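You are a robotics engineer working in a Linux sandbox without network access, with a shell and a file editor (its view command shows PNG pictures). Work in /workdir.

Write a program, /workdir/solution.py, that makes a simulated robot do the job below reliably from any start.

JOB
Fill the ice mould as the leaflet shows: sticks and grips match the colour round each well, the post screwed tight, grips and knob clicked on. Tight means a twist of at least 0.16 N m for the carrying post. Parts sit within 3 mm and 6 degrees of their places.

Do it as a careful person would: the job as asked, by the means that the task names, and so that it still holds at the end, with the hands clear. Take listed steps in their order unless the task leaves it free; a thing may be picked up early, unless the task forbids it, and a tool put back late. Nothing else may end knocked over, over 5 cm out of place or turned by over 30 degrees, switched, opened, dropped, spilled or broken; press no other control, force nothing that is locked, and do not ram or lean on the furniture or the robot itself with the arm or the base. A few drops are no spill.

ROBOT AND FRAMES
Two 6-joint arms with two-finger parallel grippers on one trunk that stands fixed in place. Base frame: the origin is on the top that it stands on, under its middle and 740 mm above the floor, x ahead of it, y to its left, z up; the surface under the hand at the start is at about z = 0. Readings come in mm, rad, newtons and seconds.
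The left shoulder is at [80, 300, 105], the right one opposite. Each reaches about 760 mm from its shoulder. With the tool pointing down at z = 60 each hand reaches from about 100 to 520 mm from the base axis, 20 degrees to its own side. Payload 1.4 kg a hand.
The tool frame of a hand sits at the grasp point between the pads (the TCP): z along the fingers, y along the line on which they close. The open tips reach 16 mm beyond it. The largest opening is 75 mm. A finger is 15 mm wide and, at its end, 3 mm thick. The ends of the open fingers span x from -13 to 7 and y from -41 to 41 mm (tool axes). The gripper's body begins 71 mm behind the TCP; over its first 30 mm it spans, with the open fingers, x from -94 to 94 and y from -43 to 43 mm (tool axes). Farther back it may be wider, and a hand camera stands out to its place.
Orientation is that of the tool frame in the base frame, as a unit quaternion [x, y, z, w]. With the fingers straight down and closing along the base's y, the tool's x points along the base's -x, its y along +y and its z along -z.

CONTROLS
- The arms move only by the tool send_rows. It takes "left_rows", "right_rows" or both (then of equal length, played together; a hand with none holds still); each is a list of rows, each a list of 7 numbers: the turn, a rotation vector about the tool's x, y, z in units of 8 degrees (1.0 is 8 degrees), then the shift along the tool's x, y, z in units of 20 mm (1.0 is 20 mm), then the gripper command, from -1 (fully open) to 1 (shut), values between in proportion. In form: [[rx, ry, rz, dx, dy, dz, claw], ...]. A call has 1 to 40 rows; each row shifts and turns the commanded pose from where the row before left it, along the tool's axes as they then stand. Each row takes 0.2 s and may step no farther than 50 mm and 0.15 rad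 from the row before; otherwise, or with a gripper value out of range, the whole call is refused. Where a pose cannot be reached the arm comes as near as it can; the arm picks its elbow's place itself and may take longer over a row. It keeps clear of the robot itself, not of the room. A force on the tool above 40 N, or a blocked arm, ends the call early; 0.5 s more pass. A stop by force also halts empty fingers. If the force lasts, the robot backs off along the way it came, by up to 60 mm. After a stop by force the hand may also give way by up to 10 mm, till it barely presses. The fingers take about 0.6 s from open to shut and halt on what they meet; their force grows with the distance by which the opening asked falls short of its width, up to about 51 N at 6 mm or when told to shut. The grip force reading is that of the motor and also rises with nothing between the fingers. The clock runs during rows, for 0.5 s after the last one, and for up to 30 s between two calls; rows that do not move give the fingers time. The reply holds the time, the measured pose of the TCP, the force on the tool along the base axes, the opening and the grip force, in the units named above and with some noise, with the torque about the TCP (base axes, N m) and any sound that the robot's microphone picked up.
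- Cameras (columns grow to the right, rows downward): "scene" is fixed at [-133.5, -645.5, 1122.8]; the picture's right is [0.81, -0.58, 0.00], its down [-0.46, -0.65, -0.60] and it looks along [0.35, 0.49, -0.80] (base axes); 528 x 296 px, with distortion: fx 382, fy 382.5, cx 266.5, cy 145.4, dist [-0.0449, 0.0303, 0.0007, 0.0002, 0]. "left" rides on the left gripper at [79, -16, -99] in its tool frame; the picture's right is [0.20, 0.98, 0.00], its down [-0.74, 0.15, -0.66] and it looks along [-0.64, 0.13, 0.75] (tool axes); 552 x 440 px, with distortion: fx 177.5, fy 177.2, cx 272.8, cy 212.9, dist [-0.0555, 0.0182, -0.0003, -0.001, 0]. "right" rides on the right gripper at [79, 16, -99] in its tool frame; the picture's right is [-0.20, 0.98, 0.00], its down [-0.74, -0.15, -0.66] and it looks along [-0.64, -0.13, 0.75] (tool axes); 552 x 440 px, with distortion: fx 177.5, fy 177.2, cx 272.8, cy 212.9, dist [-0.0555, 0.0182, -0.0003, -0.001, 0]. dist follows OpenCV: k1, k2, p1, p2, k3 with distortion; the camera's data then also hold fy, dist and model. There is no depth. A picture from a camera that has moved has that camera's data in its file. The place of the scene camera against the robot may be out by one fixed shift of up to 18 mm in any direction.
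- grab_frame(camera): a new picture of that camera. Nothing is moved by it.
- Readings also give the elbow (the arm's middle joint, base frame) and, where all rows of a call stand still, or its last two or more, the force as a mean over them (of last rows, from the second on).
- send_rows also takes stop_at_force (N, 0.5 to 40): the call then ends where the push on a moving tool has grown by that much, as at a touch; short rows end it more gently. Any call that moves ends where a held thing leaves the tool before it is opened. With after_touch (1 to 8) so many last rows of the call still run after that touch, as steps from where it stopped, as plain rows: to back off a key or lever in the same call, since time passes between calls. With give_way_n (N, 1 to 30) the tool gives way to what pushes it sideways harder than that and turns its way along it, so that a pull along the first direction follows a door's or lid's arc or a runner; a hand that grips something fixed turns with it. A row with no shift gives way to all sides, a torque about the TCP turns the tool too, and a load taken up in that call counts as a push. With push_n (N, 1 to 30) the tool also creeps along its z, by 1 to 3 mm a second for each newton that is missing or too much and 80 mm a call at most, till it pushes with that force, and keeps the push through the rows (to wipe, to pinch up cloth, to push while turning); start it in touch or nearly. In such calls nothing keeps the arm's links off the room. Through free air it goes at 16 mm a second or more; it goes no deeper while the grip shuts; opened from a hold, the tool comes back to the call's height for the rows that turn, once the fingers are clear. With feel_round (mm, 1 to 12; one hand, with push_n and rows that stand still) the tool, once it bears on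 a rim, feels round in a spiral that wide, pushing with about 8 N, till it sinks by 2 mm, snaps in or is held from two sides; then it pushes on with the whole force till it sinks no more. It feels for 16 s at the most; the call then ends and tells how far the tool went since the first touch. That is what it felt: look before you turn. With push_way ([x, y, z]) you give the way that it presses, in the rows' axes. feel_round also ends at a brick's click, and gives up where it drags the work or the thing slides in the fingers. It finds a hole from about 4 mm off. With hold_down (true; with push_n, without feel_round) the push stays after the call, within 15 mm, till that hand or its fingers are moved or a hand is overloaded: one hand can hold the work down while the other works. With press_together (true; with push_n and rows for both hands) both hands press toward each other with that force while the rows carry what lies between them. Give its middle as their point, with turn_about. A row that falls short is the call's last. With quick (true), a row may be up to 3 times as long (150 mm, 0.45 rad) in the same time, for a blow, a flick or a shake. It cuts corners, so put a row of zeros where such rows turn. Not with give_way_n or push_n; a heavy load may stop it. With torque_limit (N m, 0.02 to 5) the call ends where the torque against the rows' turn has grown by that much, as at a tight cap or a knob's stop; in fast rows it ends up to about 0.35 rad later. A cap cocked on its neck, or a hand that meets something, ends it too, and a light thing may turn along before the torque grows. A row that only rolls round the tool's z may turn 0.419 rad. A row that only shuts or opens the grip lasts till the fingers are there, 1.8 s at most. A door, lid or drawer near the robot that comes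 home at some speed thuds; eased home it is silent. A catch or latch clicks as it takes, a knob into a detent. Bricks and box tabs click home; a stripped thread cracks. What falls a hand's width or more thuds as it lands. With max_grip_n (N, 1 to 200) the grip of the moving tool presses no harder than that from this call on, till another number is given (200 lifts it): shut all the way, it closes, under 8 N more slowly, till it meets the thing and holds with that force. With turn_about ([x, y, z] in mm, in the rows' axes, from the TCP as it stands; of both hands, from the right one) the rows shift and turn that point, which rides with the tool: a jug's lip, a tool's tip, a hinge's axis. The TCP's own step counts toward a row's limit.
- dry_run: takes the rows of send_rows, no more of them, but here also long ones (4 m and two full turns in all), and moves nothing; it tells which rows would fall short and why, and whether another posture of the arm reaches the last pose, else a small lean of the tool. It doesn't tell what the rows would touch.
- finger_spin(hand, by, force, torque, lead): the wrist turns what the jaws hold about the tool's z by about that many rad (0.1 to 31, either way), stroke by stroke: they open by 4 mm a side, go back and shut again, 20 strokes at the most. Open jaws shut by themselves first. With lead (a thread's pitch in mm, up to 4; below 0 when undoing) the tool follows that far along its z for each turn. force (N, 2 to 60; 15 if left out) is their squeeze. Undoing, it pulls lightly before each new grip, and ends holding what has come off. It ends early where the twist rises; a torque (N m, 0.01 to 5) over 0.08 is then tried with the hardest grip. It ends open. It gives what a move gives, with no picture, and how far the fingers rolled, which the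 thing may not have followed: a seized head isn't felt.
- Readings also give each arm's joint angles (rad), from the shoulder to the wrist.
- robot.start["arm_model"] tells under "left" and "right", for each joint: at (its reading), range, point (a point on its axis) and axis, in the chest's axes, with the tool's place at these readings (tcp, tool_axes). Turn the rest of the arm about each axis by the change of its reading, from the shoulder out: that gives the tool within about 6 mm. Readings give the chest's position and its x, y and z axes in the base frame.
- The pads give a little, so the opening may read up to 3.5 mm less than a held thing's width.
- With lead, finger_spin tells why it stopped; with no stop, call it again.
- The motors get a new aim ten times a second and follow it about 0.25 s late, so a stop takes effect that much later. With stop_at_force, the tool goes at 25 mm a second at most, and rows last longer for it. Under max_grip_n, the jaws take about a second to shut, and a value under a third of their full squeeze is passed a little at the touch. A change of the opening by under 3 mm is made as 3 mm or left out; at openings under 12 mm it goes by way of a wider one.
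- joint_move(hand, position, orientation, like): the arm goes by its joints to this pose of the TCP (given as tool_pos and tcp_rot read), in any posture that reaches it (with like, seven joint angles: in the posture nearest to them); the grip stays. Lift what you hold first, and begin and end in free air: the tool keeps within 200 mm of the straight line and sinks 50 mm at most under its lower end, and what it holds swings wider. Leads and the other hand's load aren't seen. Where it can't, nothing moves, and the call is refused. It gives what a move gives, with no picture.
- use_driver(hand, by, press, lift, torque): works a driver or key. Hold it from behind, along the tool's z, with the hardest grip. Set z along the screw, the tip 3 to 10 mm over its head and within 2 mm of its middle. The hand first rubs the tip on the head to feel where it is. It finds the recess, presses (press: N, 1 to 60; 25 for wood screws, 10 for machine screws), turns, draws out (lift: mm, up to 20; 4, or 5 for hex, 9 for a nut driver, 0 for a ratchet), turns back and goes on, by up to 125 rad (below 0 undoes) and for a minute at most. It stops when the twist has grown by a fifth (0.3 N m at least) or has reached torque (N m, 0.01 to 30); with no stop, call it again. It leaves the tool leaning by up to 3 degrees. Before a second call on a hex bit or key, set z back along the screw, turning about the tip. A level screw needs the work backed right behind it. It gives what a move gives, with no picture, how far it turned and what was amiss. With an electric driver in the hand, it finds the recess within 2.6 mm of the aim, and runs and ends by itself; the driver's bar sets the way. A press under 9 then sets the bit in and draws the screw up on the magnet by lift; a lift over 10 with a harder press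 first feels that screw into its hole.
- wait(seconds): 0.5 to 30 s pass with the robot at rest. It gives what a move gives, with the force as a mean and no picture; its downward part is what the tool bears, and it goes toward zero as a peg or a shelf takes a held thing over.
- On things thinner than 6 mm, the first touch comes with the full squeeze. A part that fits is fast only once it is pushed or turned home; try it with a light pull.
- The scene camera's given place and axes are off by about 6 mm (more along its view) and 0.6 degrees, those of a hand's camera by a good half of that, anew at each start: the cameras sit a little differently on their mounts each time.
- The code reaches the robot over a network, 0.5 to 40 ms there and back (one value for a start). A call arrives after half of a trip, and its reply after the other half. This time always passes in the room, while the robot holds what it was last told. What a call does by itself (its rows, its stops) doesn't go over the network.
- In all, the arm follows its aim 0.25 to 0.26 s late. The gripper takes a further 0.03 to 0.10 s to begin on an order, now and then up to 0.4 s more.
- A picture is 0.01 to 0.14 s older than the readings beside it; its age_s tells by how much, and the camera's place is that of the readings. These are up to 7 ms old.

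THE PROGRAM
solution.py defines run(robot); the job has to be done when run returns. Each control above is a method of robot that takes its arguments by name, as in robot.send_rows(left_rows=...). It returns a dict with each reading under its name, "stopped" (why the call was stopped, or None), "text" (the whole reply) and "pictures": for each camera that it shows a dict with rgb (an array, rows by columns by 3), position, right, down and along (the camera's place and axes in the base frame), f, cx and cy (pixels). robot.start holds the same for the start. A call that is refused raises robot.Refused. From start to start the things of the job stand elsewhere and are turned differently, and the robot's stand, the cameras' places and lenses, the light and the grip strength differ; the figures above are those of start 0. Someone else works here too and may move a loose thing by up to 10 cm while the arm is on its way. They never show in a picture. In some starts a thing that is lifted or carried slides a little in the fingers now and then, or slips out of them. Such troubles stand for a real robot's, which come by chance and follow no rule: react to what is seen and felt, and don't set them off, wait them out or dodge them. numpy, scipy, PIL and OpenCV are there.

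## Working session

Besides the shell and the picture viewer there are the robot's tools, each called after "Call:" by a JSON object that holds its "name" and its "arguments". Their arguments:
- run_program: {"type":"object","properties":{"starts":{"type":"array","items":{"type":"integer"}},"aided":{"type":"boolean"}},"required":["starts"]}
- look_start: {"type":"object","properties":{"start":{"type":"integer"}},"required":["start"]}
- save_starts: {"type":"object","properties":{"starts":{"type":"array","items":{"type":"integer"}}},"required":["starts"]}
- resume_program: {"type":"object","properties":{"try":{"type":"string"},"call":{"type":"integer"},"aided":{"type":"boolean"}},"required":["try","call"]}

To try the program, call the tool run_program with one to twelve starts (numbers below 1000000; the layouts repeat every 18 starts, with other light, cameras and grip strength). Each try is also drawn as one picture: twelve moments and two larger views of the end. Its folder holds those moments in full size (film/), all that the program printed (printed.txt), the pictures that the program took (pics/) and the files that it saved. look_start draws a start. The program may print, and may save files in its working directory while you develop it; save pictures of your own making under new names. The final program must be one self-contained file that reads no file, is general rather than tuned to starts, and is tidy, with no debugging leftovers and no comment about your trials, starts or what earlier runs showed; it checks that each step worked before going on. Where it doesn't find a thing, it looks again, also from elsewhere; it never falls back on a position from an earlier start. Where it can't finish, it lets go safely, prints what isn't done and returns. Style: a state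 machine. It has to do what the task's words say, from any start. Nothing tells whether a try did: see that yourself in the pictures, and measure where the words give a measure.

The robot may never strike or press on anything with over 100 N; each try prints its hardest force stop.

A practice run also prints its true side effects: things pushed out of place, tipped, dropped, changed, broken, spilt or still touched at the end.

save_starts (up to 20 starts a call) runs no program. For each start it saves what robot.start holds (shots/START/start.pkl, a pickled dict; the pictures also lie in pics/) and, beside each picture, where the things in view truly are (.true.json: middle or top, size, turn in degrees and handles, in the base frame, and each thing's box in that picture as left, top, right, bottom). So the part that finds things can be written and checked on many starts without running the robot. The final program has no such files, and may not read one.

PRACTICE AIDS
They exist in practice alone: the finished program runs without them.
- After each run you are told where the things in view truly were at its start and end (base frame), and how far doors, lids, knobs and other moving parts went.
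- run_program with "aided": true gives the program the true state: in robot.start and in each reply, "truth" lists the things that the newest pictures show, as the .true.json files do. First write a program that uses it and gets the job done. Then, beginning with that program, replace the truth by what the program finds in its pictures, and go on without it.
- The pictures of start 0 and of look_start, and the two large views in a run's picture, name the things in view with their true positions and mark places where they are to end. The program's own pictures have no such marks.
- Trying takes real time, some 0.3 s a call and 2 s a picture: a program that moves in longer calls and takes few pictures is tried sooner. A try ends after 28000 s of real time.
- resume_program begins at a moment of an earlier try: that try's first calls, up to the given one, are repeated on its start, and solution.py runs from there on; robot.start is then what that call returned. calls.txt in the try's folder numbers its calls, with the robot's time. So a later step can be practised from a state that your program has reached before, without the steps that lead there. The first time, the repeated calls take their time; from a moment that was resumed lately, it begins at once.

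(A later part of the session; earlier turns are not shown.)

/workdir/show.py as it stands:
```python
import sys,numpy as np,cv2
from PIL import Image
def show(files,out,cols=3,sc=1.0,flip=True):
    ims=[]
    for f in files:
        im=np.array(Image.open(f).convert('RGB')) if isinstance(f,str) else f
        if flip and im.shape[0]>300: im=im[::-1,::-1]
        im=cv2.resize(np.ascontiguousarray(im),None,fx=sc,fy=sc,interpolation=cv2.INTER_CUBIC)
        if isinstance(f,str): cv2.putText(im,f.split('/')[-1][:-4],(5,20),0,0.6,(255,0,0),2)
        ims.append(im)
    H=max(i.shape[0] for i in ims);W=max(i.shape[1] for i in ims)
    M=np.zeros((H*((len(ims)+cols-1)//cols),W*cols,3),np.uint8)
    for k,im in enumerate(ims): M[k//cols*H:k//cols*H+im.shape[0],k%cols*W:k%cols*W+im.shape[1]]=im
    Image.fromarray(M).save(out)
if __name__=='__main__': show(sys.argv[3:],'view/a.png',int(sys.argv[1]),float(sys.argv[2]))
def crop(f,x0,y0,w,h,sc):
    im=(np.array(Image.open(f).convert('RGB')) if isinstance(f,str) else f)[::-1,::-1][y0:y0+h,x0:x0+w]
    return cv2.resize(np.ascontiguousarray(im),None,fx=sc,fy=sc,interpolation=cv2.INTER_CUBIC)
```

```bash
cd /workdir; cat src/g_table.py src/z_dev.py; cat off.py
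```

```text
# ---------------------------------------------------------------- what is where

Site = namedtuple("Site", "kind well")   # the well is None for the block's middle
POST = Site("post", None)
SITES = [POST, *(Site(kind, k) for kind in ("tube", "stick", "grip") for k in range(6)), Site("knob", None)]
TRAY_SIDE = {"post": "right", "tube": "left", "stick": "left", "grip": "right", "knob": "right"}
PARKED = {side: Pose([210, 470 * s, 220], attitude(0.85 * s, 0.3)) for side, s in SIDE.items()}


def in_block(site, height):
    """A point on a site's axis, in the block's frame."""
    return height * UP + (0 if site.well is None else WELL_CIRCLE * level(site.well * np.pi / 3))


class Table:
    """What is known of the things on the table."""

    def __init__(self):
        self.block, self.votes = None, np.zeros((6, 3))
        self.loose, self.vacated, self.seen, self.filled = [], [], [], []

    def colour(self, site):
        return COLOURS[self.votes[site.well].argmax()] if site.kind in ("stick", "grip") else None

    def seated(self, site):
        """The part that belongs on a site, in the block's frame."""
        return Part(site.kind, self.colour(site), in_block(site, HANDLING[site.kind].seat))

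    def solids(self, without=None):
        return [*(part for part in self.loose if part is not without),
                *(self.seated(site).moved(self.block.frame()) for site in self.filled)]

    def next_sites(self):
        """The empty sites of the first step that isn't finished."""
        empty = [site for site in SITES if site not in self.filled]
        return [site for site in empty if site.kind == empty[0].kind]

    def missing(self, load=None):
        """How many parts of each kind and colour are needed but not found."""
        needed = Counter((site.kind, self.colour(site)) for site in SITES if site not in self.filled)
        return needed - Counter((part.kind, part.colour) for part in [*self.loose, load] if part)

    def obstacles(self, arm, without=None, site=None):
        """All that an arm has to keep clear of; with a site, apart from what lies right under the fingers there."""
        other = -SIDE[arm.side]
        unseen = max([TRAY_TOP + SHAPES[kind][-1][2] for kind, _ in self.missing(arm.load)], default=0)
        cylinders = [[*arm.foot[:2], 60, 115], [*arm.foot[:2], 38, 180], [60, 300 * other, 70, 500], [210, 470 * other, 140, 500],
                     [0, 0, 60, 600], wall(np.zeros(2), np.pi, 600)]   # the robot itself and its camera's pole
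        if self.block is None:
            return Obstacles([*cylinders, wall(np.zeros(2), 0.0, unseen)])
        centre = self.block.centre
        spread = np.array([centre + BLOCK_RADIUS * level(heading) for heading in (0.0, np.pi / 2, -np.pi / 2)]
                          + [foot + [15, 0, 0] for foot in self.seen])
        low, high = spread.min(0), spread.max(0)
        cylinders += [wall(high + 25, 0.0, 60), wall(high + 60, 0.0, 600)]
        cylinders += [wall(high + 70, np.pi / 2, 100), wall(low - 70, -np.pi / 2, 100)]
        cylinders += [wall(centre + 125 * level(heading), heading, unseen) for heading in np.pi / 2 * np.arange(1, 4)]
        cylinders += [[*centre[:2], BLOCK_RADIUS + 1, BLOCK_TOP - (12 if site else 0)], [*centre[:2], 5, BLOCK_TOP + 15]]
        for part in self.solids(without):
            if not site or norm((part.foot - self.block.frame()(in_block(site, 0)))[:2]) > 5:
                cylinders += part.cylinders()
        return Obstacles(cylinders)

    def find_block(self, view):
        """The block's frame from a search of the whole picture, with the wells numbered as before; or None."""
        seated = [self.seated(site) for site in self.filled]
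        frame = find_block(view, seated, self.block.turn if self.block else 0.0)
        if frame is None:
            return None
        votes = ring_colours(view, frame, [part.moved(frame) for part in seated])
        steps = max((0, 1, -1), key=lambda k: (np.roll(votes, -k, 0) * self.votes).sum())
        return frame @ Pose(np.zeros(3), rot_z(steps * np.pi / 3))

    def refit(self, view, part, aside=4.0, reaches=(7, 5, 3, 2), start=0.0):
        return Fit(view, part.shifted(start), standing(aside, 1.0), self.solids(part), COLLAR.get(part.kind, -1), reaches)

    def seek(self, view, part):
        """The part's fit at its known place, or else a good one close by."""
        fit = self.refit(view, part)
        if fit.agreed < 0.5 and fit.shown > 0.4:
            starts = np.vstack([10 * k * level(np.arange(6 * k) * np.pi / (3 * k)) for k in (1, 2)])
            near = max((self.refit(view, part, start=start) for start in starts), key=lambda fit: fit.agreed * (fit.shown > 0.5))
            fit = near if near.shown > 0.5 and near.agreed > 0.68 else fit
        return fit

    def review(self, view, parts):
        """Corrects the places of parts that the picture shows well; forgets those that are gone, and gives them."""
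        gone = []
        for part in (part for part in parts if steep(view, part.foot)):
            fit = self.seek(view, part)
            if fit.shown > 0.7 and fit.agreed < 0.3:
                gone.append(part)
            elif fit.shown > 0.7 and fit.agreed > 0.68 and norm(fit.part.foot - part.foot) > 6:
                part.foot = fit.part.foot
        self.loose = [part for part in self.loose if part not in gone]
        return gone

    def search(self, views, kinds):
        for (kind, colour), count in sorted(self.missing().items(), key=lambda item: item[0][1] is None):
            if kind in kinds:
                found = search_parts(views, kind, colour, count, self.solids(), self.block)
                self.loose += found
                self.seen += [part.foot for part in found]

    def take(self, part):
        self.loose.remove(part)
        if part.kind not in COLLAR:
            self.vacated.append(part.foot)

    def free_spots(self):
        """Flat places on the trays where something has stood."""
        return [spot for spot in self.vacated if all(norm((spot - part.foot)[:2]) > part.radius + 28 for part in self.loose)]


# ---------------------------------------------------------------- choosing the next move

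# A part is taken by an arm with the tool at a pose, and brought to a site or else stood on a spot of a tray.
Move = namedtuple("Move", "merit side part grasp site spot", defaults=(None,) * 5)
NO_MOVE = Move(-np.inf)
GOOD_MOVE, FAIR_MOVE = 11.0, 0.0
LEANS = np.arange(-0.32, 0.85, 0.07)


def placing_stance(table, arm, load, site, spot):
    if site is None:
        return best_stance(arm, load, spot, HOVER, table.obstacles(arm))
    handling = HANDLING[site.kind]
    foot = table.block.frame()(in_block(site, handling.release))
    return best_stance(arm, load, foot, max(handling.entry + 20 - handling.release, HOVER), table.obstacles(arm, site=site),
                       pressing=site.kind in CLICKING)


def best_move(table, arm, parts, site, spot, liked_lean):
    """The best way for one arm to bring one of the parts to a site or spot; nearer parts are tried first."""
    best, placing = NO_MOVE, {}
    for part in sorted(parts, key=lambda part: norm(part.foot - arm.foot)):
        obstacles = table.obstacles(arm, without=part)
        for lean in sorted(LEANS, key=lambda lean: abs(lean - liked_lean)):
            load, cost = held(part, lean), 8 * abs(lean - liked_lean)
            if best.merit > BEST_STANCE - 2 - cost:
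                break
            if lean not in placing:
                placing[lean] = placing_stance(table, arm, load, site, spot)[0]
            if placing[lean] - cost > best.merit:
                merit, heading = best_stance(arm, load, part.foot, HOVER, obstacles)
                if min(merit, placing[lean]) - cost > best.merit:
                    best = Move(min(merit, placing[lean]) - cost, arm.side, part, upright(load, part.foot, heading), site, spot)
        if best.merit >= min(GOOD_MOVE, max(placing.values()) - 3):
            break
    return best


def next_move(table, arms, liked_lean):
    """Fills the farthest empty site first; where no arm reaches both part and site, one hands it on to the other."""
    sites = table.next_sites()
    near = arms[TRAY_SIDE[sites[0].kind]]
    far = arms[OTHER[near.side]]
    site = max(sites, key=lambda site: norm(table.block.frame()(in_block(site, 0)) - near.foot))
    parts = [part for part in table.loose if (part.kind, part.colour) == (site.kind, table.colour(site))]
    best = best_move(table, near, parts, site, None, liked_lean)
    if best.merit < GOOD_MOVE - 4:
        best = max(best, best_move(table, far, parts, site, None, liked_lean), key=lambda move: move.merit)
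    if best.merit >= FAIR_MOVE:
        return best
    for giver, taker in ((near, near), (near, far), (far, near)):
        for spot in sorted(table.free_spots(), key=lambda spot: max(norm(spot - giver.foot), norm(spot - taker.foot)))[:3]:
            if best_move(table, taker, [Part(site.kind, table.colour(site), spot)], site, None, liked_lean).merit > FAIR_MOVE + 2:
                relay = best_move(table, giver, parts, None, spot, liked_lean)
                if relay.merit > FAIR_MOVE:
                    return relay
    if best.side is None:
        raise Trouble("no arm can bring the %s to its place" % table.seated(site))
    return best




# ---- dev only
import pickle as _pickle, time as _time, io as _io, glob as _glob, sys as _sys
np.set_printoptions(precision=2,suppress=True,linewidth=200)
_CFG=dict(stop=None,resume=None,patch=None)
class _P(_pickle.Pickler):
    def persistent_id(s,o):
        if isinstance(o,_Rec): return ('robot',)
        if isinstance(o,type) and globals().get(o.__name__) is o and o.__name__ in('Job','Arm','Table','Pose','Part','Block','Site','Move','View','State','Lying'): return ('cls',o.__name__)
        if isinstance(o,np.ndarray) and o.ndim==3 and o.size>1e5: return ('none',)
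        if isinstance(o,np.ndarray) and o.ndim==2 and o.size>1e5: return ('mask',np.packbits(o>.5).tobytes(),o.shape)
class _U(_pickle.Unpickler):
    robot=None
    def persistent_load(s,i):
        if i[0]=='mask': return np.unpackbits(np.frombuffer(i[1],np.uint8))[:i[2][0]*i[2][1]].reshape(i[2]).astype(np.float32)
        return s.robot if i[0]=='robot' else None if i[0]=='none' else globals()[i[1]]
def _dumps(o): b=_io.BytesIO();_P(b).dump(o);return b.getvalue()
def _loads(b,robot=None): u=_U(_io.BytesIO(b));u.robot=robot;return u.load()
class _Rec:
    def __init__(s,robot):
        s._r=robot;s.start=robot.start;s.Refused=robot.Refused;s.f=open('rec.pkl','wb');s.n=0;s.dt=[];_pickle.dump(('start',{},robot.start),s.f);s.truth=robot.start.get('truth');s.t=0;s.last=None
    def note(s,tag,**kw): _pickle.dump(('note',tag,dict(kw,n=s.n)),s.f);s.f.flush()
    def __getattr__(s,name):
        fn=getattr(s._r,name)
        def call(**kw):
            t=_time.time();r=fn(**kw);s.dt.append((name,_time.time()-t,r.get('time')));s.n+=1;_pickle.dump((name,kw,r),s.f);s.f.flush();s.t=r.get('time') or s.t
            if r.get('truth'): s.truth=r['truth']
            ex=[l for l in r.get('text','').split('\n') if l and not l.startswith(('left_','right_','chest','time','taken')) and 'joints allow' not in l]
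            if name!='dry_run' and (ex or r.get('stopped')): print('   #%d %s:'%(s.n,name),r.get('stopped'),ex)
            return r
        return call
def _true(job,kind,near):
    """things of a kind near a point, in my block frame (z from the table)"""
    T=job.robot.truth or [];b=[t for t in T if 'block' in t['name']]
    if b: job.robot.tb=b[0]
    b=job.robot.__dict__.get('tb')
    if not b or job.table.block is None: return None
    B=job.table.block;tb=Block(*b['centre'][:2],B.turn+wrap(np.radians(b['yaw']+120)-B.turn,np.pi/3));G=B.frame()@tb.frame().inverse()
    L=[(G(np.array([*t['centre'][:2],t['foot_top_z'][0]],float)),t['tilt'],t['name']) for t in T if kind in t['name']]
    return min(L,key=lambda l:norm(l[0]-near)) if L else None
def _instrument():
    if 'Job' not in globals(): return
    look=Arm.look
    def _look(s):
        v=look(s);s.robot.note('look',data=_dumps(dict(side=s.side,pose=v.pose,tool=s.pose(),mount=s.mount,load=s.load,q=s.q,play=s.play,gap=s.gap)));return v
    Arm.look=_look
    follow=Arm.follow
    def _follow(s,path,free=True,push=0.):
        follow(s,path,free,push);g=s.pose(path[-1]);p=s.pose()
        if not free or norm(p.p-g.p)>4: print('      #%d follow%s err'%(s.robot.n,'' if free else '*'),p.p-g.p,'rot %.0f'%(1000*norm(rotvec(p.R@g.R.T))),'F',s.force,'T',s.torque,'gap',s.gap)
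    Arm.follow=_follow
    press=Arm.press
    def _press(s,q,f): press(s,q,f);print('      #%d press'%s.robot.n,f[-1],s.pose().p-s.pose(q).p,'F',s.force,'T',s.torque,s.sounds)
    Arm.press=_press
    jaws=Arm.jaws
    def _jaws(s,*a): p=s.pose().p;jaws(s,*a);print('      #%d jaws'%s.robot.n,a,'gap',s.gap,'moved',s.pose().p-p,'F',s.force,'T',s.torque)
    Arm.jaws=_jaws
    cal=Arm.calibrate
    def _cal(s,si,f):
        r=cal(s,si,f);print('      cal',len(si),'misfit %.2f'%r[1],r[0].centre,'%.1f'%np.degrees(r[0].turn),s.offsets*1000,s.base(s.foot)[2].round(1));return r
    Arm.calibrate=_cal
    init=Fit.__init__
    def _init(s,view,part,*a,**k):
        init(s,view,part,*a,**k);fr=_sys._getframe(1);who=fr.f_code.co_name
        while who in('refit','seek'): fr=fr.f_back;who=fr.f_code.co_name
        if who in('pick','check') or who=='review' and s.agreed<.5 and s.shown>.5: print('      fit[%s] %s shown %.2f agreed %.2f moved'%(who,part,s.shown,s.agreed),s.part.foot-part.foot)
    Fit.__init__=_init
    global fit_load
    fl=fit_load
    def fit_load(v,tool,load,so,settle):
        r=fl(v,tool,load,so,settle);d=r.foot-load.foot
        if norm(d)>0: print('      load moved along %.1f across %.1f y %.1f'%(d@load.axis,d@np.cross([0,1,0],load.axis),d[1]))
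        return r
    sight=Job.sight
    def _sight(s):
        b=s.table.block;v=sight(s);t=''
        if s.arm.load and s.move.site:
            f=s.arm.pose()(s.arm.load.foot);tr=_true(s,s.arm.load.kind,f);t='offset %s'%s.load_offset()+(' true-seen %s tilt %s'%(tr[0]-f,tr[1]) if tr else '')
        print('      #%d sight dblock'%s.robot.n,s.frame.p-b.centre,'tilt',(1000*s.frame.R[:2,2]).round(),t);return v
    Job.sight=_sight
    def wrapstate(st):
        fn=getattr(Job,st.name.lower())
        def f(s,*a):
            r=s.robot
            if _sys._getframe(1).f_code.co_name=='run':
                r.note('state',state=st.name,job=_dumps(s));m=s.move;x=''
                if st is State.PICK: x='%s %s at %s -> %s merit %.0f lean %.0f'%(m.side,m.part,m.part.foot,m.site or m.spot,m.merit,np.degrees(np.arccos(-m.grasp.R[2,2])))
                if st is not State.CHOOSE: print('#%d t=%.0f %s'%(r.n,r.t,st.name),x)
                if _CFG['stop'] and _CFG['stop'](s,st): return None
            o=fn(s,*a)
            if st is State.SURVEY:
                for p in s.table.loose: print('     ',p,p.foot)
            if st is State.PICK: print('      load',s.arm.load.foot,s.arm.load.axis)
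            if st is State.CHECK:
                p=s.table.seated(s.move.site).moved(s.frame);tr=_true(s,p.kind,p.foot)
                if tr: print('      TRUE',tr[2],tr[0]-p.foot,'z',tr[0][2],'tilt',tr[1])
            return o
        setattr(Job,st.name.lower(),f)
    for st in State: wrapstate(st)
def _resumed(rec):
    name,n=_CFG['resume'];f=open(sorted(_glob.glob('/workdir/runs/%s*/rec.pkl'%name))[0],'rb');got=None
    while True:
        try: x=_pickle.load(f)
        except Exception: break
        if x[:2]==('note','state') and x[2]['n']==n and got is None: got=x[2]
    job=_loads(got['job'],rec);rec.n=n;st=State[got['state']]
    if _CFG['patch']: st=_CFG['patch'](job) or st
    job.run(st)
_run=globals().get('run')
def run(robot):
    import traceback
    t=_time.time();rec=_Rec(robot);out=_sys.stdout;_sys.stdout=open('log.txt','w',buffering=1);_instrument()
    try: _resumed(rec) if _CFG['resume'] else _run(rec)
    except Exception: traceback.print_exc(file=_sys.stdout)
    finally:
        _sys.stdout=out;L=open('log.txt').read().split('\n');print('\n'.join([l[:150] for l in L if re.match(r'[A-Z_]+: |Not done|The mould|\w*Error',l)][-12:]))
        print('real %.0f s, cpu %.0f s, %d calls, sim %.0f s'%(_time.time()-t,_time.process_time(),rec.n,rec.t))
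from whole import *
import whole
import pickle,glob,sys,time
from show import show
np.set_printoptions(precision=2,suppress=True,linewidth=200)
class Run:
    def __init__(s,name):
        s.dir=sorted(glob.glob('/workdir/runs/%s/'%name))[0];f=open(s.dir+'rec.pkl','rb');s.calls={};s.looks={};s.states=[];n=None;pend=[]
        while True:
            try: x=pickle.load(f)
            except Exception: break
            if x[0]=='start': s.start=x[2]
            elif x[0]=='note':
                if n is None: n=x[2]['n']
                if x[1]=='look': s.looks[x[2]['n']]=x[2]['data']
                if x[1]=='state': s.states.append(x[2])
            else: n=(n or 0)+1;s.calls[n]=x
    def job(s,n):
        st=[x for x in s.states if x['n']<=n][-1];j=whole._loads(st['job']);j.state=st['state'];return j
    def view(s,n):
        d=whole._loads(s.looks[n]);r=s.calls[n][2];v=View(r['pictures'][d['side']]);v.__dict__.update(d);v.free*=hand_mask(v,v.mount);v.truth=r.get('truth');v.n=n;return v
    def q(s,n,side): return np.delete(np.array(s.calls[n][2][side+'_joint angles']),2)
    def commands(s,n):
        """joint commands of the rows of call n (valid while never astray)"""
        out=None;cmd={h:forward(h,np.delete(np.array(s.start[h+'_joint angles']),2)) for h in SIDE}
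        st=[x for x in s.states if x['n']<n][-1];j=whole._loads(st['job']);cmd={h:a.command for h,a in j.arms.items()}
        for k in range(st['n']+1,n+1):
            name,kw,r=s.calls[k]
            if name=="joint_move": cmd[kw["hand"]]=Pose(kw["position"],Rotation.from_quat(kw["orientation"]).as_matrix())
            if name=='send_rows':
                h='left' if 'left_rows' in kw else 'right';out=[]
                for row in kw[h+'_rows']:
                    cmd[h]=cmd[h]@Pose(np.array(row[3:6])*20,rot(np.radians(8)*np.array(row[:3])));out.append(inverse(h,cmd[h]))
        return h,np.array(out)
def draw(v,curves,sc=2,pose=None,box=None,col=(255,0,0)):
    im=cv2.resize(np.clip(v.rgb,0,255).astype(np.uint8),None,fx=sc,fy=sc,interpolation=cv2.INTER_CUBIC)
    for k,X in enumerate(curves):
        if len(X)==0: continue
        uv=v.pixels(X,pose) if X.shape[-1]==3 else X
        for u in uv:
            if abs(u).max()<2000: cv2.circle(im,tuple(np.round(((u+.5)*sc-.5)*8).astype(int)),7,[(255,0,0),(0,255,255),(255,255,0),(0,0,255)][k%4] if col is None else col,-1,cv2.LINE_AA,3)
    if box is not None:
        x,y,w,h=[int(b*sc) for b in box];im=np.pad(im,((h,h),(w,w),(0,0)))[y+h-h//2:y+2*h-h//2,x+w-w//2:x+2*w-w//2]
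    return im[::-1,::-1].copy()
def rings(b): return np.repeat(b.well(np.arange(6)),40,0)+RING_RADIUS*np.tile(level(np.arange(40)*np.pi/20),(6,1))
def out(ims,cols=3): show(ims,'/workdir/view/a.png',cols,flip=False)
class Done(BaseException): pass
class Replay:
    class Refused(Exception): pass
    def __init__(s,R,n=0,stop=10**9): s.R,s.start,s.n,s.stop=R,R.start,n,stop
    def __getattr__(s,name):
        def call(**kw):
            s.n+=1
            if s.n>s.stop or s.n not in s.R.calls: raise Done
            c=s.R.calls[s.n];assert c[0]==name,(s.n,c[0],name);return c[2]
        return call
def replay(R,n0=0,stop=10**9):
    rb=Replay(R,n0,stop)
    if n0: st=[x for x in R.states if x['n']==n0][0];j=whole._loads(st['job'],rb);s=State[st['state']]
    else: j=Job(rb);s=State.START
    try: j.run(s)
    except Done: pass
    return j
```

```bash
cd /workdir; ls runs; cat v3.py; cat k1.py; cat v5.py; cat v4.py; for s in 25 26 27 35; do echo == $s; grep -nE '^[A-Z_]+: |Not done|The mould' runs/020_start$s*/log.txt; done
```

```text
002_start1
003_start3
004_start3
005_start3
006_start3
007_start4
007_start9
008_start0
008_start16
008_start2
008_start8
009_start0
010_start0
011_start0
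012_start0
013_start0
014_start0
015_start0
016_start1
017_start1
018_start1
018_start10
018_start11
018_start12
018_start13
018_start14
018_start15
018_start2
018_start3
018_start5
018_start6
018_start7
019_start0
019_start1
019_start11
019_start13
019_start14
019_start2
019_start3
019_start4
019_start5
019_start8
020_start20
020_start22
020_start24
020_start25
020_start26
020_start27
020_start28
020_start30
020_start32
020_start33
020_start34
020_start35
import re,sys
L=open('runs/%s/log.txt'%sys.argv[1]).read().split('\n');kind=sys.argv[2];on=False;last=''
for i,l in enumerate(L):
    if ' PICK ' in l: on=kind in l;print(l[:140]) if on else 0
    if not on: continue
    if 'sight' in l: last=l
    if l.endswith('LOWER '):
        o=re.search(r'offset (\[.*?\])',last).group(1);nx=[x for x in L[i+1:i+8] if 'follow*' in x or 'sight' in x]
        a=re.search(r'err (\[.*?\]).*F (\[.*?\])',nx[0]);b=re.search(r'offset (\[.*?\])',nx[1]) if len(nx)>1 else None
        print('  ',l.split()[0],'before',o,'err',a.group(1),'F',a.group(2),'after',b and b.group(1))
    if 'press' in l: print('      ',l.strip()[:130])
    if 'TRUE' in l: print(l)
from off import *
name=sys.argv[1];R=Run(name)
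for n in range(int(sys.argv[2]),int(sys.argv[3])+1):
    c=R.calls[n]
    if c[0]!='send_rows': print(n,c[0]);continue
    h,C=R.commands(n);q=R.q(n,h);T=[t for t in c[2].get('truth') or [] if len(sys.argv)>4 and sys.argv[4] in t['name']]
    print(n,h,len(C),'cmd-q',np.round((C[-1]-q)*1000),'q',q.round(2),'step',np.round(1000*(C[-1]-C[0])),'F',c[2][h+'_contact_force'],'T',c[2][h+'_torque'],[(t['centre'],t['tilt'],t['yaw']) for t in T])
from off import *
# v5.py RUN n,n,.. [scale]: whole pictures with known solids and load
R=Run(sys.argv[1]);ims=[]
for n in map(int,sys.argv[2].split(',')):
    v=R.view(n);j=R.job(n-1);cur=[p.outline(v.pose.p,6)[0] for p in j.table.solids()]
    if v.load: cur.append(v.load.moved(v.tool).outline(v.pose.p,4)[0])
    c=v.pixels(v.tool([12,0,28.]));w=int(sys.argv[3]) if len(sys.argv)>3 else 200
    im=draw(v,cur,420/w,box=(c[0],c[1],w,w),col=(255,0,0));cv2.putText(im,'%d'%n,(3,14),0,.5,(255,255,0));ims.append(im)
out(ims,3)
from off import *
ims=[]
for a in sys.argv[1:]:
    name,ns=a.split(':');R=Run(name if '_' in name else '019_start'+name)
    for n in map(int,ns.split(',')):
        v=R.view(n);cur=[]
        if v.load: L=v.load.moved(v.tool);cur.append(L.outline(v.pose.p,4)[0])
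        c=v.pixels(v.tool([12,0,28.]));im=draw(v,cur,2.5,box=(c[0],c[1],125,135),col=None);cv2.putText(im,'%s:%d'%(name,n),(3,14),0,.5,(255,255,0));ims.append(im)
out(ims,5)
== 25
191:LOWER: the tube doesn't go on
646:LOWER: the purple grip doesn't go on
657:PICK: the purple grip isn't where it was
662:SURVEY: not found: purple grip
666:SURVEY: not found: purple grip
670:SURVEY: the left arm has no place to look from
674:SURVEY: not found: purple grip
== 26
327:ALIGN: the purple stick can't be brought over its place
649:The mould is filled.
== 27
516:LOWER: the green grip doesn't go on
580:LOWER: the green grip doesn't go on
752:The mould is filled.
== 35
648:LOWER: the purple grip doesn't go on
707:LOWER: the purple grip doesn't go on
766:The mould is filled.
```

```bash
cd /workdir; python3 v3.py 020_start27 grip | cut -c1-220; python3 v3.py 020_start35 grip | cut -c1-220; python3 v3.py 020_start25 grip | cut -c1-220
```

```text
#468 t=583 PICK right purple grip at [ 223.95 -248.61    3.97] -> Site(kind='grip', well=0) merit 18 lean 22
   #483 before [-0.33  1.2  52.59] err [ 0.97  0.98 11.67] F [ 0.1  1.6 18.8] after [ 3.13  0.45 29.69]
   #491 before [-0.45 -0.2  48.72] err [0.62 0.49 4.46] F [ 1.4  1.3 17.3] after [ 1.74  0.64 22.12]
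       #494 press 20.0 [ 0.45 -3.56 -2.3 ] F [-3.  -1.2 21.1] T [ 0.11 -0.14  0.03] snap
       #495 press 0 [ 1.55 -0.89  0.28] F [-1.9 -0.6 -0.1] T [-0.03 -0.03  0.01] snap
      TRUE green grip [ -80.27 -297.05  -46.32] z 4.0 tilt 0
#500 t=614 PICK right green grip at [ 226.04 -324.67    4.17] -> Site(kind='grip', well=1) merit 18 lean 22
   #515 before [-1.06  0.42 51.76] err [ 3.66  3.48 10.71] F [ 0.4  1.5 18.9] after [ 6.83  2.79 29.26]
   #521 before [ 1.19 -0.28 50.14] err [ 4.52  4.23 12.61] F [ 1.   0.2 14.3] after [ 8.66  3.01 31.14]
   #527 before [ 1.01 -0.17 46.66] err [-0.7  -1.6  11.38] F [ 2.5  1.6 12.3] after [ 1.72 -0.33 29.45]
   #535 before [ 0.87  1.29 51.37] err [-0.84 -1.14 11.38] F [ 0.3 -0.8 20. ] after [-0.44  0.98 29.32]
   #541 before [-2.24  0.34 47.52] err [ 5.55  3.9  12.81] F [ 2.   3.2 13.1] after [ 7.94  2.89 31.48]
   #549 before [ 0.32 -1.58 49.94] err [ 2.95  2.43 10.86] F [ 2.7  3.1 16.6] after [ 5.2   1.32 29.16]
#564 t=678 PICK right green grip at [ 286.44 -323.28    3.82] -> Site(kind='grip', well=1) merit 17 lean 14
   #581 before [-0.17 -0.76 47.6 ] err [-2.61 -2.47 11.87] F [ 3.2  2.4 12.5] after [-2.32 -1.1  29.68]
   #589 before [ 0.02 -0.53 51.16] err [-2.98 -2.16 11.92] F [ 1.4 -0.2 11.1] after [-3.17 -0.71 29.87]
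   #597 before [ 1.9   1.03 52.21] err [-2.4  -2.17 11.98] F [ 2.4  2.8 12.9] after [-0.44 -0.38 29.27]
   #605 before [ 1.01  1.21 51.73] err [-2.05 -2.77 11.41] F [ 3.8  1.  13. ] after [-1.8  -0.17 29.47]
   #613 before [-0.35 -0.8  50.5 ] err [-1.56 -2.67 11.49] F [ 5.   1.3 12.9] after [-3.31 -1.76 29.45]
   #619 before [-0.47 -1.16 50.08] err [-1.66 -2.6  11.82] F [ 2.8  3.2 14.6] after [-2.7  -2.2  29.52]
#636 t=745 PICK right green grip at [ 282.28 -322.41    4.07] -> Site(kind='grip', well=1) merit 17 lean 30
   #651 before [-0.91 -0.75 49.03] err [1.28 1.41 4.38] F [ 1.3  0.2 15.2] after [ 2.76  2.01 22.07]
       #654 press 20.0 [ 0.07 -5.48 -6.84] F [-0.4 -0.8 21.6] T [ 0.25 -0.12  0.04] snap
       #655 press 0 [0.41 0.23 0.25] F [-0.1 -1.2  0.2] T [ 0.07 -0.06  0.06] snap
      TRUE green grip [-0.06  0.37  0.87] z 51.0 tilt 0
#660 t=770 PICK right orange grip at [ 228.09 -399.63    4.09] -> Site(kind='grip', well=5) merit 17 lean 30
   #675 before [-0.12 -0.38 48.42] err [1.9  0.55 4.8 ] F [ 0.3  0.8 16.5] after [ 2.64  0.78 22.45]
       #678 press 20.0 [-2.18 -4.4  -7.12] F [-1.1  0.3 20.7] T [ 0.21 -0.22  0.  ] snap
       #679 press 0 [-0.57  1.34  0.08] F [-1.8 -1.6  0.2] T [ 0.02 -0.04  0.03] snap
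      TRUE green grip [-55.02  95.97   1.2 ] z 51.0 tilt 0
#683 t=799 PICK right orange grip at [ 284.35 -247.51    3.88] -> Site(kind='grip', well=2) merit 17 lean 30
   #698 before [-0.64 -0.09 49.27] err [ 2.54  2.52 12.74] F [-1.6 -2.2 18.9] after [ 5.82  2.31 31.85]
   #706 before [ 1.2   0.04 49.62] err [1.68 0.85 4.57] F [ 0.1 -1.4 14. ] after [ 2.44  1.74 22.75]
       #709 press 20.0 [ 0.23 -5.77 -7.  ] F [ 1.5  0.  20.3] T [ 0.23 -0.1   0.04] snap
       #710 press 0 [-0.11  0.12  0.36] F [-0.3 -1.2  0. ] T [0.05 0.03 0.02] snap
      TRUE green grip [55.24 31.82  1.72] z 51.0 tilt 0
#713 t=830 PICK right green grip at [196.71 132.29   5.17] -> Site(kind='grip', well=4) merit 17 lean 30
   #728 before [-0.43 -0.27 49.4 ] err [2.95 0.36 4.79] F [ 0.6 -1.8 15.9] after [ 3.57  0.55 22.51]
       #731 press 20.0 [-1.36 -4.94 -6.2 ] F [ 0.2 -0.4 20.4] T [ 0.22 -0.29  0.08] snap
       #732 press 0 [-0.22  0.14  0.1 ] F [-2.5 -1.7 -0.7] T [ 0.13 -0.06  0.03] snap
      TRUE green grip [  0.6  127.61   1.53] z 51.0 tilt 0
#736 t=854 PICK right purple grip at [ 288.7  -399.1     3.42] -> Site(kind='grip', well=3) merit 17 lean 30
   #751 before [ 0.69  0.23 49.04] err [2.64 0.94 4.58] F [ 0.  -2.  14.4] after [ 3.36  1.26 22.29]
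       #754 press 20.0 [-0.29 -5.51 -6.05] F [-1.3 -0.4 21. ] T [ 0.11 -0.13  0.04] snap
       #755 press 0 [-0.49  0.11  0.07] F [-1.9 -0.9  1.2] T [ 0.    0.04 -0.04] snap
      TRUE green grip [55.54 95.42  1.59] z 51.0 tilt 0
#436 t=616 PICK right purple grip at [ 228.78 -204.05    3.76] -> Site(kind='grip', well=1) merit 17 lean 22
   #453 before [ 0.18 -1.24 47.04] err [-0.81  0.43 11.23] F [ 5.2  3.6 11.1] after [ 0.28  1.78 30.06]
   #461 before [ 0.79 -0.73 49.09] err [-0.58  0.15 11.45] F [ 4.7  3.5 10.3] after [ 0.25  1.44 30.04]
   #473 before [ 2.57 -0.55 52.12] err [-1.29 -1.26 11.74] F [-0.6  0.   7.9] after [ 1.6  -0.38 30.36]
   #479 before [-1.23  1.27 48.1 ] err [-0.41  0.28  4.33] F [ 5.2  6.4 11.4] after [ 0.4   2.   22.75]
       #482 press 20.0 [-2.43 -1.87 -4.5 ] F [-1.6 -2.9 20.8] T [ 0.25 -0.14  0.02] snap
       #483 press 0 [-1.42  1.65 -0.08] F [-0.8 -0.6  1.4] T [ 0.01 -0.06  0.01] snap
      TRUE green grip [-102.59 -311.54  -46.56] z 4.0 tilt 0
#488 t=669 PICK right green grip at [ 235.65 -279.26    4.03] -> Site(kind='grip', well=2) merit 18 lean 22
   #503 before [ 0.78 -0.95 48.36] err [-1.53 -0.81  4.3 ] F [5.3 3.3 7.2] after [-0.48 -0.28 22.75]
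       #506 press 20.0 [ 1.2  -3.37 -4.37] F [-1.6 -2.1 20.8] T [ 0.09  0.   -0.02] snap
       #507 press 0 [ 1.93 -0.33 -0.21] F [-3.  -2.7 -2. ] T [ 0.01 -0.03 -0.02] snap
      TRUE green grip [ -44.09 -335.72  -46.04] z 4.0 tilt 0
#512 t=697 PICK right orange grip at [ 242.78 -354.19    4.34] -> Site(kind='grip', well=0) merit 18 lean 22
   #525 before [-0.84 -0.18 47.83] err [ 0.3   0.8  12.13] F [1.5 0.2 9.6] after [ 1.27  2.83 30.81]
   #535 before [ 0.58 -0.6  50.18] err [-1.77  0.02  4.59] F [ 1.6 -0.4  6.3] after [-0.73  0.27 22.89]
       #538 press 20.0 [-0.41 -4.1  -4.85] F [-2.3 -0.8 21.7] T [0.11 0.03 0.02] snap
       #539 press 0 [ 1.32 -0.6  -0.47] F [-0.7 -0.8  1.3] T [-0.06 -0.01 -0.02] snap
      TRUE green grip [-111.79 -247.91  -46.47] z 4.0 tilt 0
#542 t=732 PICK right orange grip at [ 288.07 -199.15    4.22] -> Site(kind='grip', well=3) merit 18 lean 22
   #557 before [ 0.54 -0.9  50.23] err [-1.39 -0.29 11.53] F [ 0.6 -1.1 18.5] after [-0.41  0.58 30.71]
   #565 before [ 1.33  0.07 50.37] err [-2.2  -2.29 11.94] F [ 0.  -2.7 19.6] after [-0.26 -2.01 30.78]
   #571 before [ 0.89 -0.03 52.87] err [-2.2  -2.73 11.97] F [-0.4 -0.7 19.2] after [-0.58 -2.22 30.8 ]
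   #577 before [-0.65  1.97 50.  ] err [ 0.22 -1.24  3.2 ] F [-0.2  0.1 14.6] after [ 0.27  0.94 22.  ]
       #580 press 20.0 [-0.04 -4.16 -3.07] F [ 0.6  1.7 23.5] T [ 0.09 -0.02  0.  ] snap
       #581 press 0 [-0.06  0.4   1.78] F [1.  0.5 2.4] T [0.03 0.02 0.03] snap
      TRUE green grip [   5.36 -297.09  -45.02] z 4.0 tilt 0
#585 t=774 PICK right green grip at [ 295.35 -273.88    4.09] -> Site(kind='grip', well=5) merit 18 lean 22
   #600 before [-0.9  -0.61 49.22] err [ 0.74 -0.17  4.31] F [ 2.7  1.5 16. ] after [ 0.88  1.69 22.12]
       #603 press 20.0 [-2.   -3.45 -3.87] F [-0.3 -0.5 21.9] T [ 0.13 -0.13  0.  ] snap
       #604 press 0 [-0.21  0.48  0.58] F [-2.6 -1.4 -0.8] T [0.07 0.   0.02] snap
      TRUE green grip [ 1.06 -0.02  0.67] z 51.0 tilt 0
#607 t=798 PICK right purple grip at [ 302.6  -348.94    3.95] -> Site(kind='grip', well=4) merit 18 lean 22
   #626 before [ 1.1   0.35 49.92] err [7.08 7.17 9.15] F [ 1.9 -0.1 17.1] after [ 4.35 12.63 28.03]
   #634 before [-0.09 -1.15 48.58] err [ 4.9   6.05 22.37] F [-1.5 -2.3 22.9] after [ 3.53 11.35 42.99]
   #640 before [ 2.03  1.01 49.1 ] err [ 2.88  1.95 13.4 ] F [-1.2 -0.6 20.4] after [ 3.1   5.45 32.56]
   #646 before [-0.19  2.   52.12] err [ 1.75  1.5  13.64] F [-0.9 -1.3 21.1] after [ 0.91  5.53 32.35]
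   #654 before [-1.62 -0.15 47.5 ] err [ 2.    1.91 13.41] F [-0.6 -1.  21.2] after [-0.69  4.84 32.23]
   #662 before [-0.27 -1.23 48.31] err [ 1.73  2.55 13.39] F [ 0.3 -1.4 22. ] after [ 1.08  3.24 32.36]
#679 t=865 PICK right purple grip at [ 284.59 -200.55    4.5 ] -> Site(kind='grip', well=4) merit 19 lean 14
   #694 before [-0.91  0.35 49.26] err [-2.37 -2.99 11.33] F [-0.1  2.2 21.5] after [-1.57 -3.7  29.81]
   #700 before [ 0.12 -0.75 47.64] err [-2.31 -2.66 11.22] F [ 3.3  1.9 13.6] after [-0.34 -2.35 29.39]
   #706 before [ 1.51 -0.87 50.18] err [-2.22 -1.44 11.11] F [ 1.  -0.5 19.8] after [ 0.29 -2.03 29.43]
   #714 before [ 0.18  1.04 48.34] err [-2.71 -1.46 10.28] F [ 1.4  0.4 20.8] after [-1.04 -0.96 29.12]
   #720 before [-1.96  0.14 47.9 ] err [-0.37 -2.37 10.28] F [ 2.   1.7 13.8] after [-0.64 -0.97 28.73]
   #726 before [-0.06 -1.74 48.88] err [-1.44 -1.38 10.18] F [ 0.3 -0.7 17.9] after [-1.37 -2.61 28.86]
#743 t=922 PICK right purple grip at [ 284.6  -200.52    4.5 ] -> Site(kind='grip', well=4) merit 17 lean 30
   #758 before [-1.06 -0.79 49.47] err [1.31 1.06 4.48] F [-0.1  1.  15.9] after [ 0.59  2.88 22.49]
       #761 press 20.0 [-1.86 -4.17 -7.62] F [-0.4 -0.9 21.1] T [ 0.21 -0.13  0.08] snap
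       #762 press 0 [0.02 0.31 0.5 ] F [0.6 1.5 1.6] T [ 0.05 -0.03 -0.04] snap
      TRUE green grip [ 59.91 -24.57   1.03] z 51.0 tilt 0
#486 t=620 PICK right purple grip at [ 264.14 -257.94    3.88] -> Site(kind='grip', well=1) merit 17 lean 14
   #503 before [ 0.03 -0.68 48.76] err [-1.18 -0.7   4.66] F [ 7.9  3.9 10.5] after [ 0.32  0.13 22.89]
       #506 press 20.0 [-0.44 -3.   -5.19] F [-1.1 -0.8 21.5] T [ 0.08 -0.06 -0.06] snap
       #507 press 0 [ 0.43 -0.55 -0.22] F [1.4 1.5 2. ] T [-0.06  0.01 -0.03] snap
      TRUE green grip [ -86.45 -288.26  -46.12] z 4.0 tilt 0
#511 t=646 PICK right green grip at [ 260.38 -333.52    4.38] -> Site(kind='grip', well=2) merit 18 lean 14
   #528 before [ 0.23 -1.03 47.9 ] err [ 2.5  -0.82 12.78] F [ 1.8  1.2 10.4] after [ 4.56  2.67 32.06]
   #536 before [ 0.12  0.36 48.41] err [-0.92 -1.71  3.51] F [2.8 0.9 7.4] after [ 0.6  -0.19 22.  ]
       #539 press 20.0 [-0.35 -3.01 -5.62] F [ 2.2  2.6 22.1] T [-0.02  0.05 -0.03] snap
       #540 press 0 [ 1.07 -0.11 -0.36] F [1.4 1.3 1.5] T [-0.05  0.05 -0.02] snap
      TRUE green grip [ -29.09 -315.74  -45.76] z 4.0 tilt 0
#544 t=680 PICK right orange grip at [ 256.46 -410.3     4.21] -> Site(kind='grip', well=0) merit 19 lean 14
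   #559 before [-0.69  1.24 51.39] err [-1.33 -1.36  4.03] F [-0.1  1.2  9.1] after [ 2.04 -0.35 26.53]
       #562 press 20.0 [-2.47 -0.77 -5.23] F [ 0.4  1.7 21.8] T [-0.03  0.05 -0.02] snap
       #563 press 0 [0.01 1.57 0.1 ] F [1.2 1.  0.9] T [-0.05  0.02  0.02] snap
      TRUE green grip [ -90.78 -224.95  -46.05] z 4.0 tilt 0
#566 t=707 PICK right orange grip at [ 323.97 -261.77    4.56] -> Site(kind='grip', well=3) merit 18 lean 14
   #581 before [ 0.33 -0.35 49.37] err [-2.21 -2.21 11.21] F [ 1.8  0.2 18.8] after [-0.47 -2.15 30.77]
   #587 before [ 0.1   0.15 49.68] err [-0.42 -1.04  4.24] F [ 3.6  3.2 14.1] after [ 0.06 -0.32 22.72]
       #590 press 20.0 [-0.62 -2.48 -3.28] F [-1.  -0.4 21.8] T [ 0.08  0.02 -0.05] snap
       #591 press 0 [ 0.34 -0.48  0.41] F [-1.5 -1.   0.1] T [ 0.04 -0.09  0.01] snap
      TRUE green grip [  23.34 -279.81  -45.27] z 4.0 tilt 0
#594 t=735 PICK right green grip at [ 320.62 -337.01    4.24] -> Site(kind='grip', well=5) merit 19 lean 14
   #609 before [ 0.63 -0.89 49.87] err [-0.48  0.2   2.71] F [ 1.1  0.1 15.3] after [ 0.42  0.71 21.41]
       #612 press 20.0 [-1.39 -2.3  -3.  ] F [ 0.2  0.6 21.8] T [ 0.06  0.01 -0.01] snap
       #613 press 0 [ 0.35 -0.4   1.  ] F [0.3 0.1 3.4] T [ 0.   -0.03  0.01] snap
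      TRUE green grip [-0.44  0.52  0.8 ] z 51.0 tilt 0
#616 t=759 PICK right purple grip at [ 316.95 -412.9     4.15] -> Site(kind='grip', well=4) merit 18 lean 14
   #631 before [ 0.27 -0.09 50.39] err [-2.   -1.39 10.37] F [-1.  -2.  22.2] after [-0.71 -0.56 29.39]
   #637 before [-0.95  0.15 47.4 ] err [-3.94 -2.82 16.7 ] F [-2.6 -1.8 25.3] after [-1.26 -2.67 37.17]
   #643 before [ 1.56 -0.07 49.21] err [-4.86 -1.89 16.68] F [-0.6 -1.9 25.6] after [-0.9  -2.42 37.58]
   #649 before [-0.34  2.45 47.91] err [-4.21 -2.98 16.62] F [-1.8 -1.1 24.8] after [-1.04 -2.09 37.45]
   #655 before [-2.4   0.47 48.44] err [-4.6  -4.63 16.22] F [-2.7  0.4 25.2] after [-2.66 -5.27 36.45]
   #663 before [ 0.29 -1.62 48.39] err [-4.47 -2.17 16.67] F [-2.3 -2.2 23.9] after [-2.32 -4.79 36.79]
#676 t=818 PICK right purple grip at [264.79 139.91   4.11] -> Site(kind='grip', well=4) merit 17 lean 30
```

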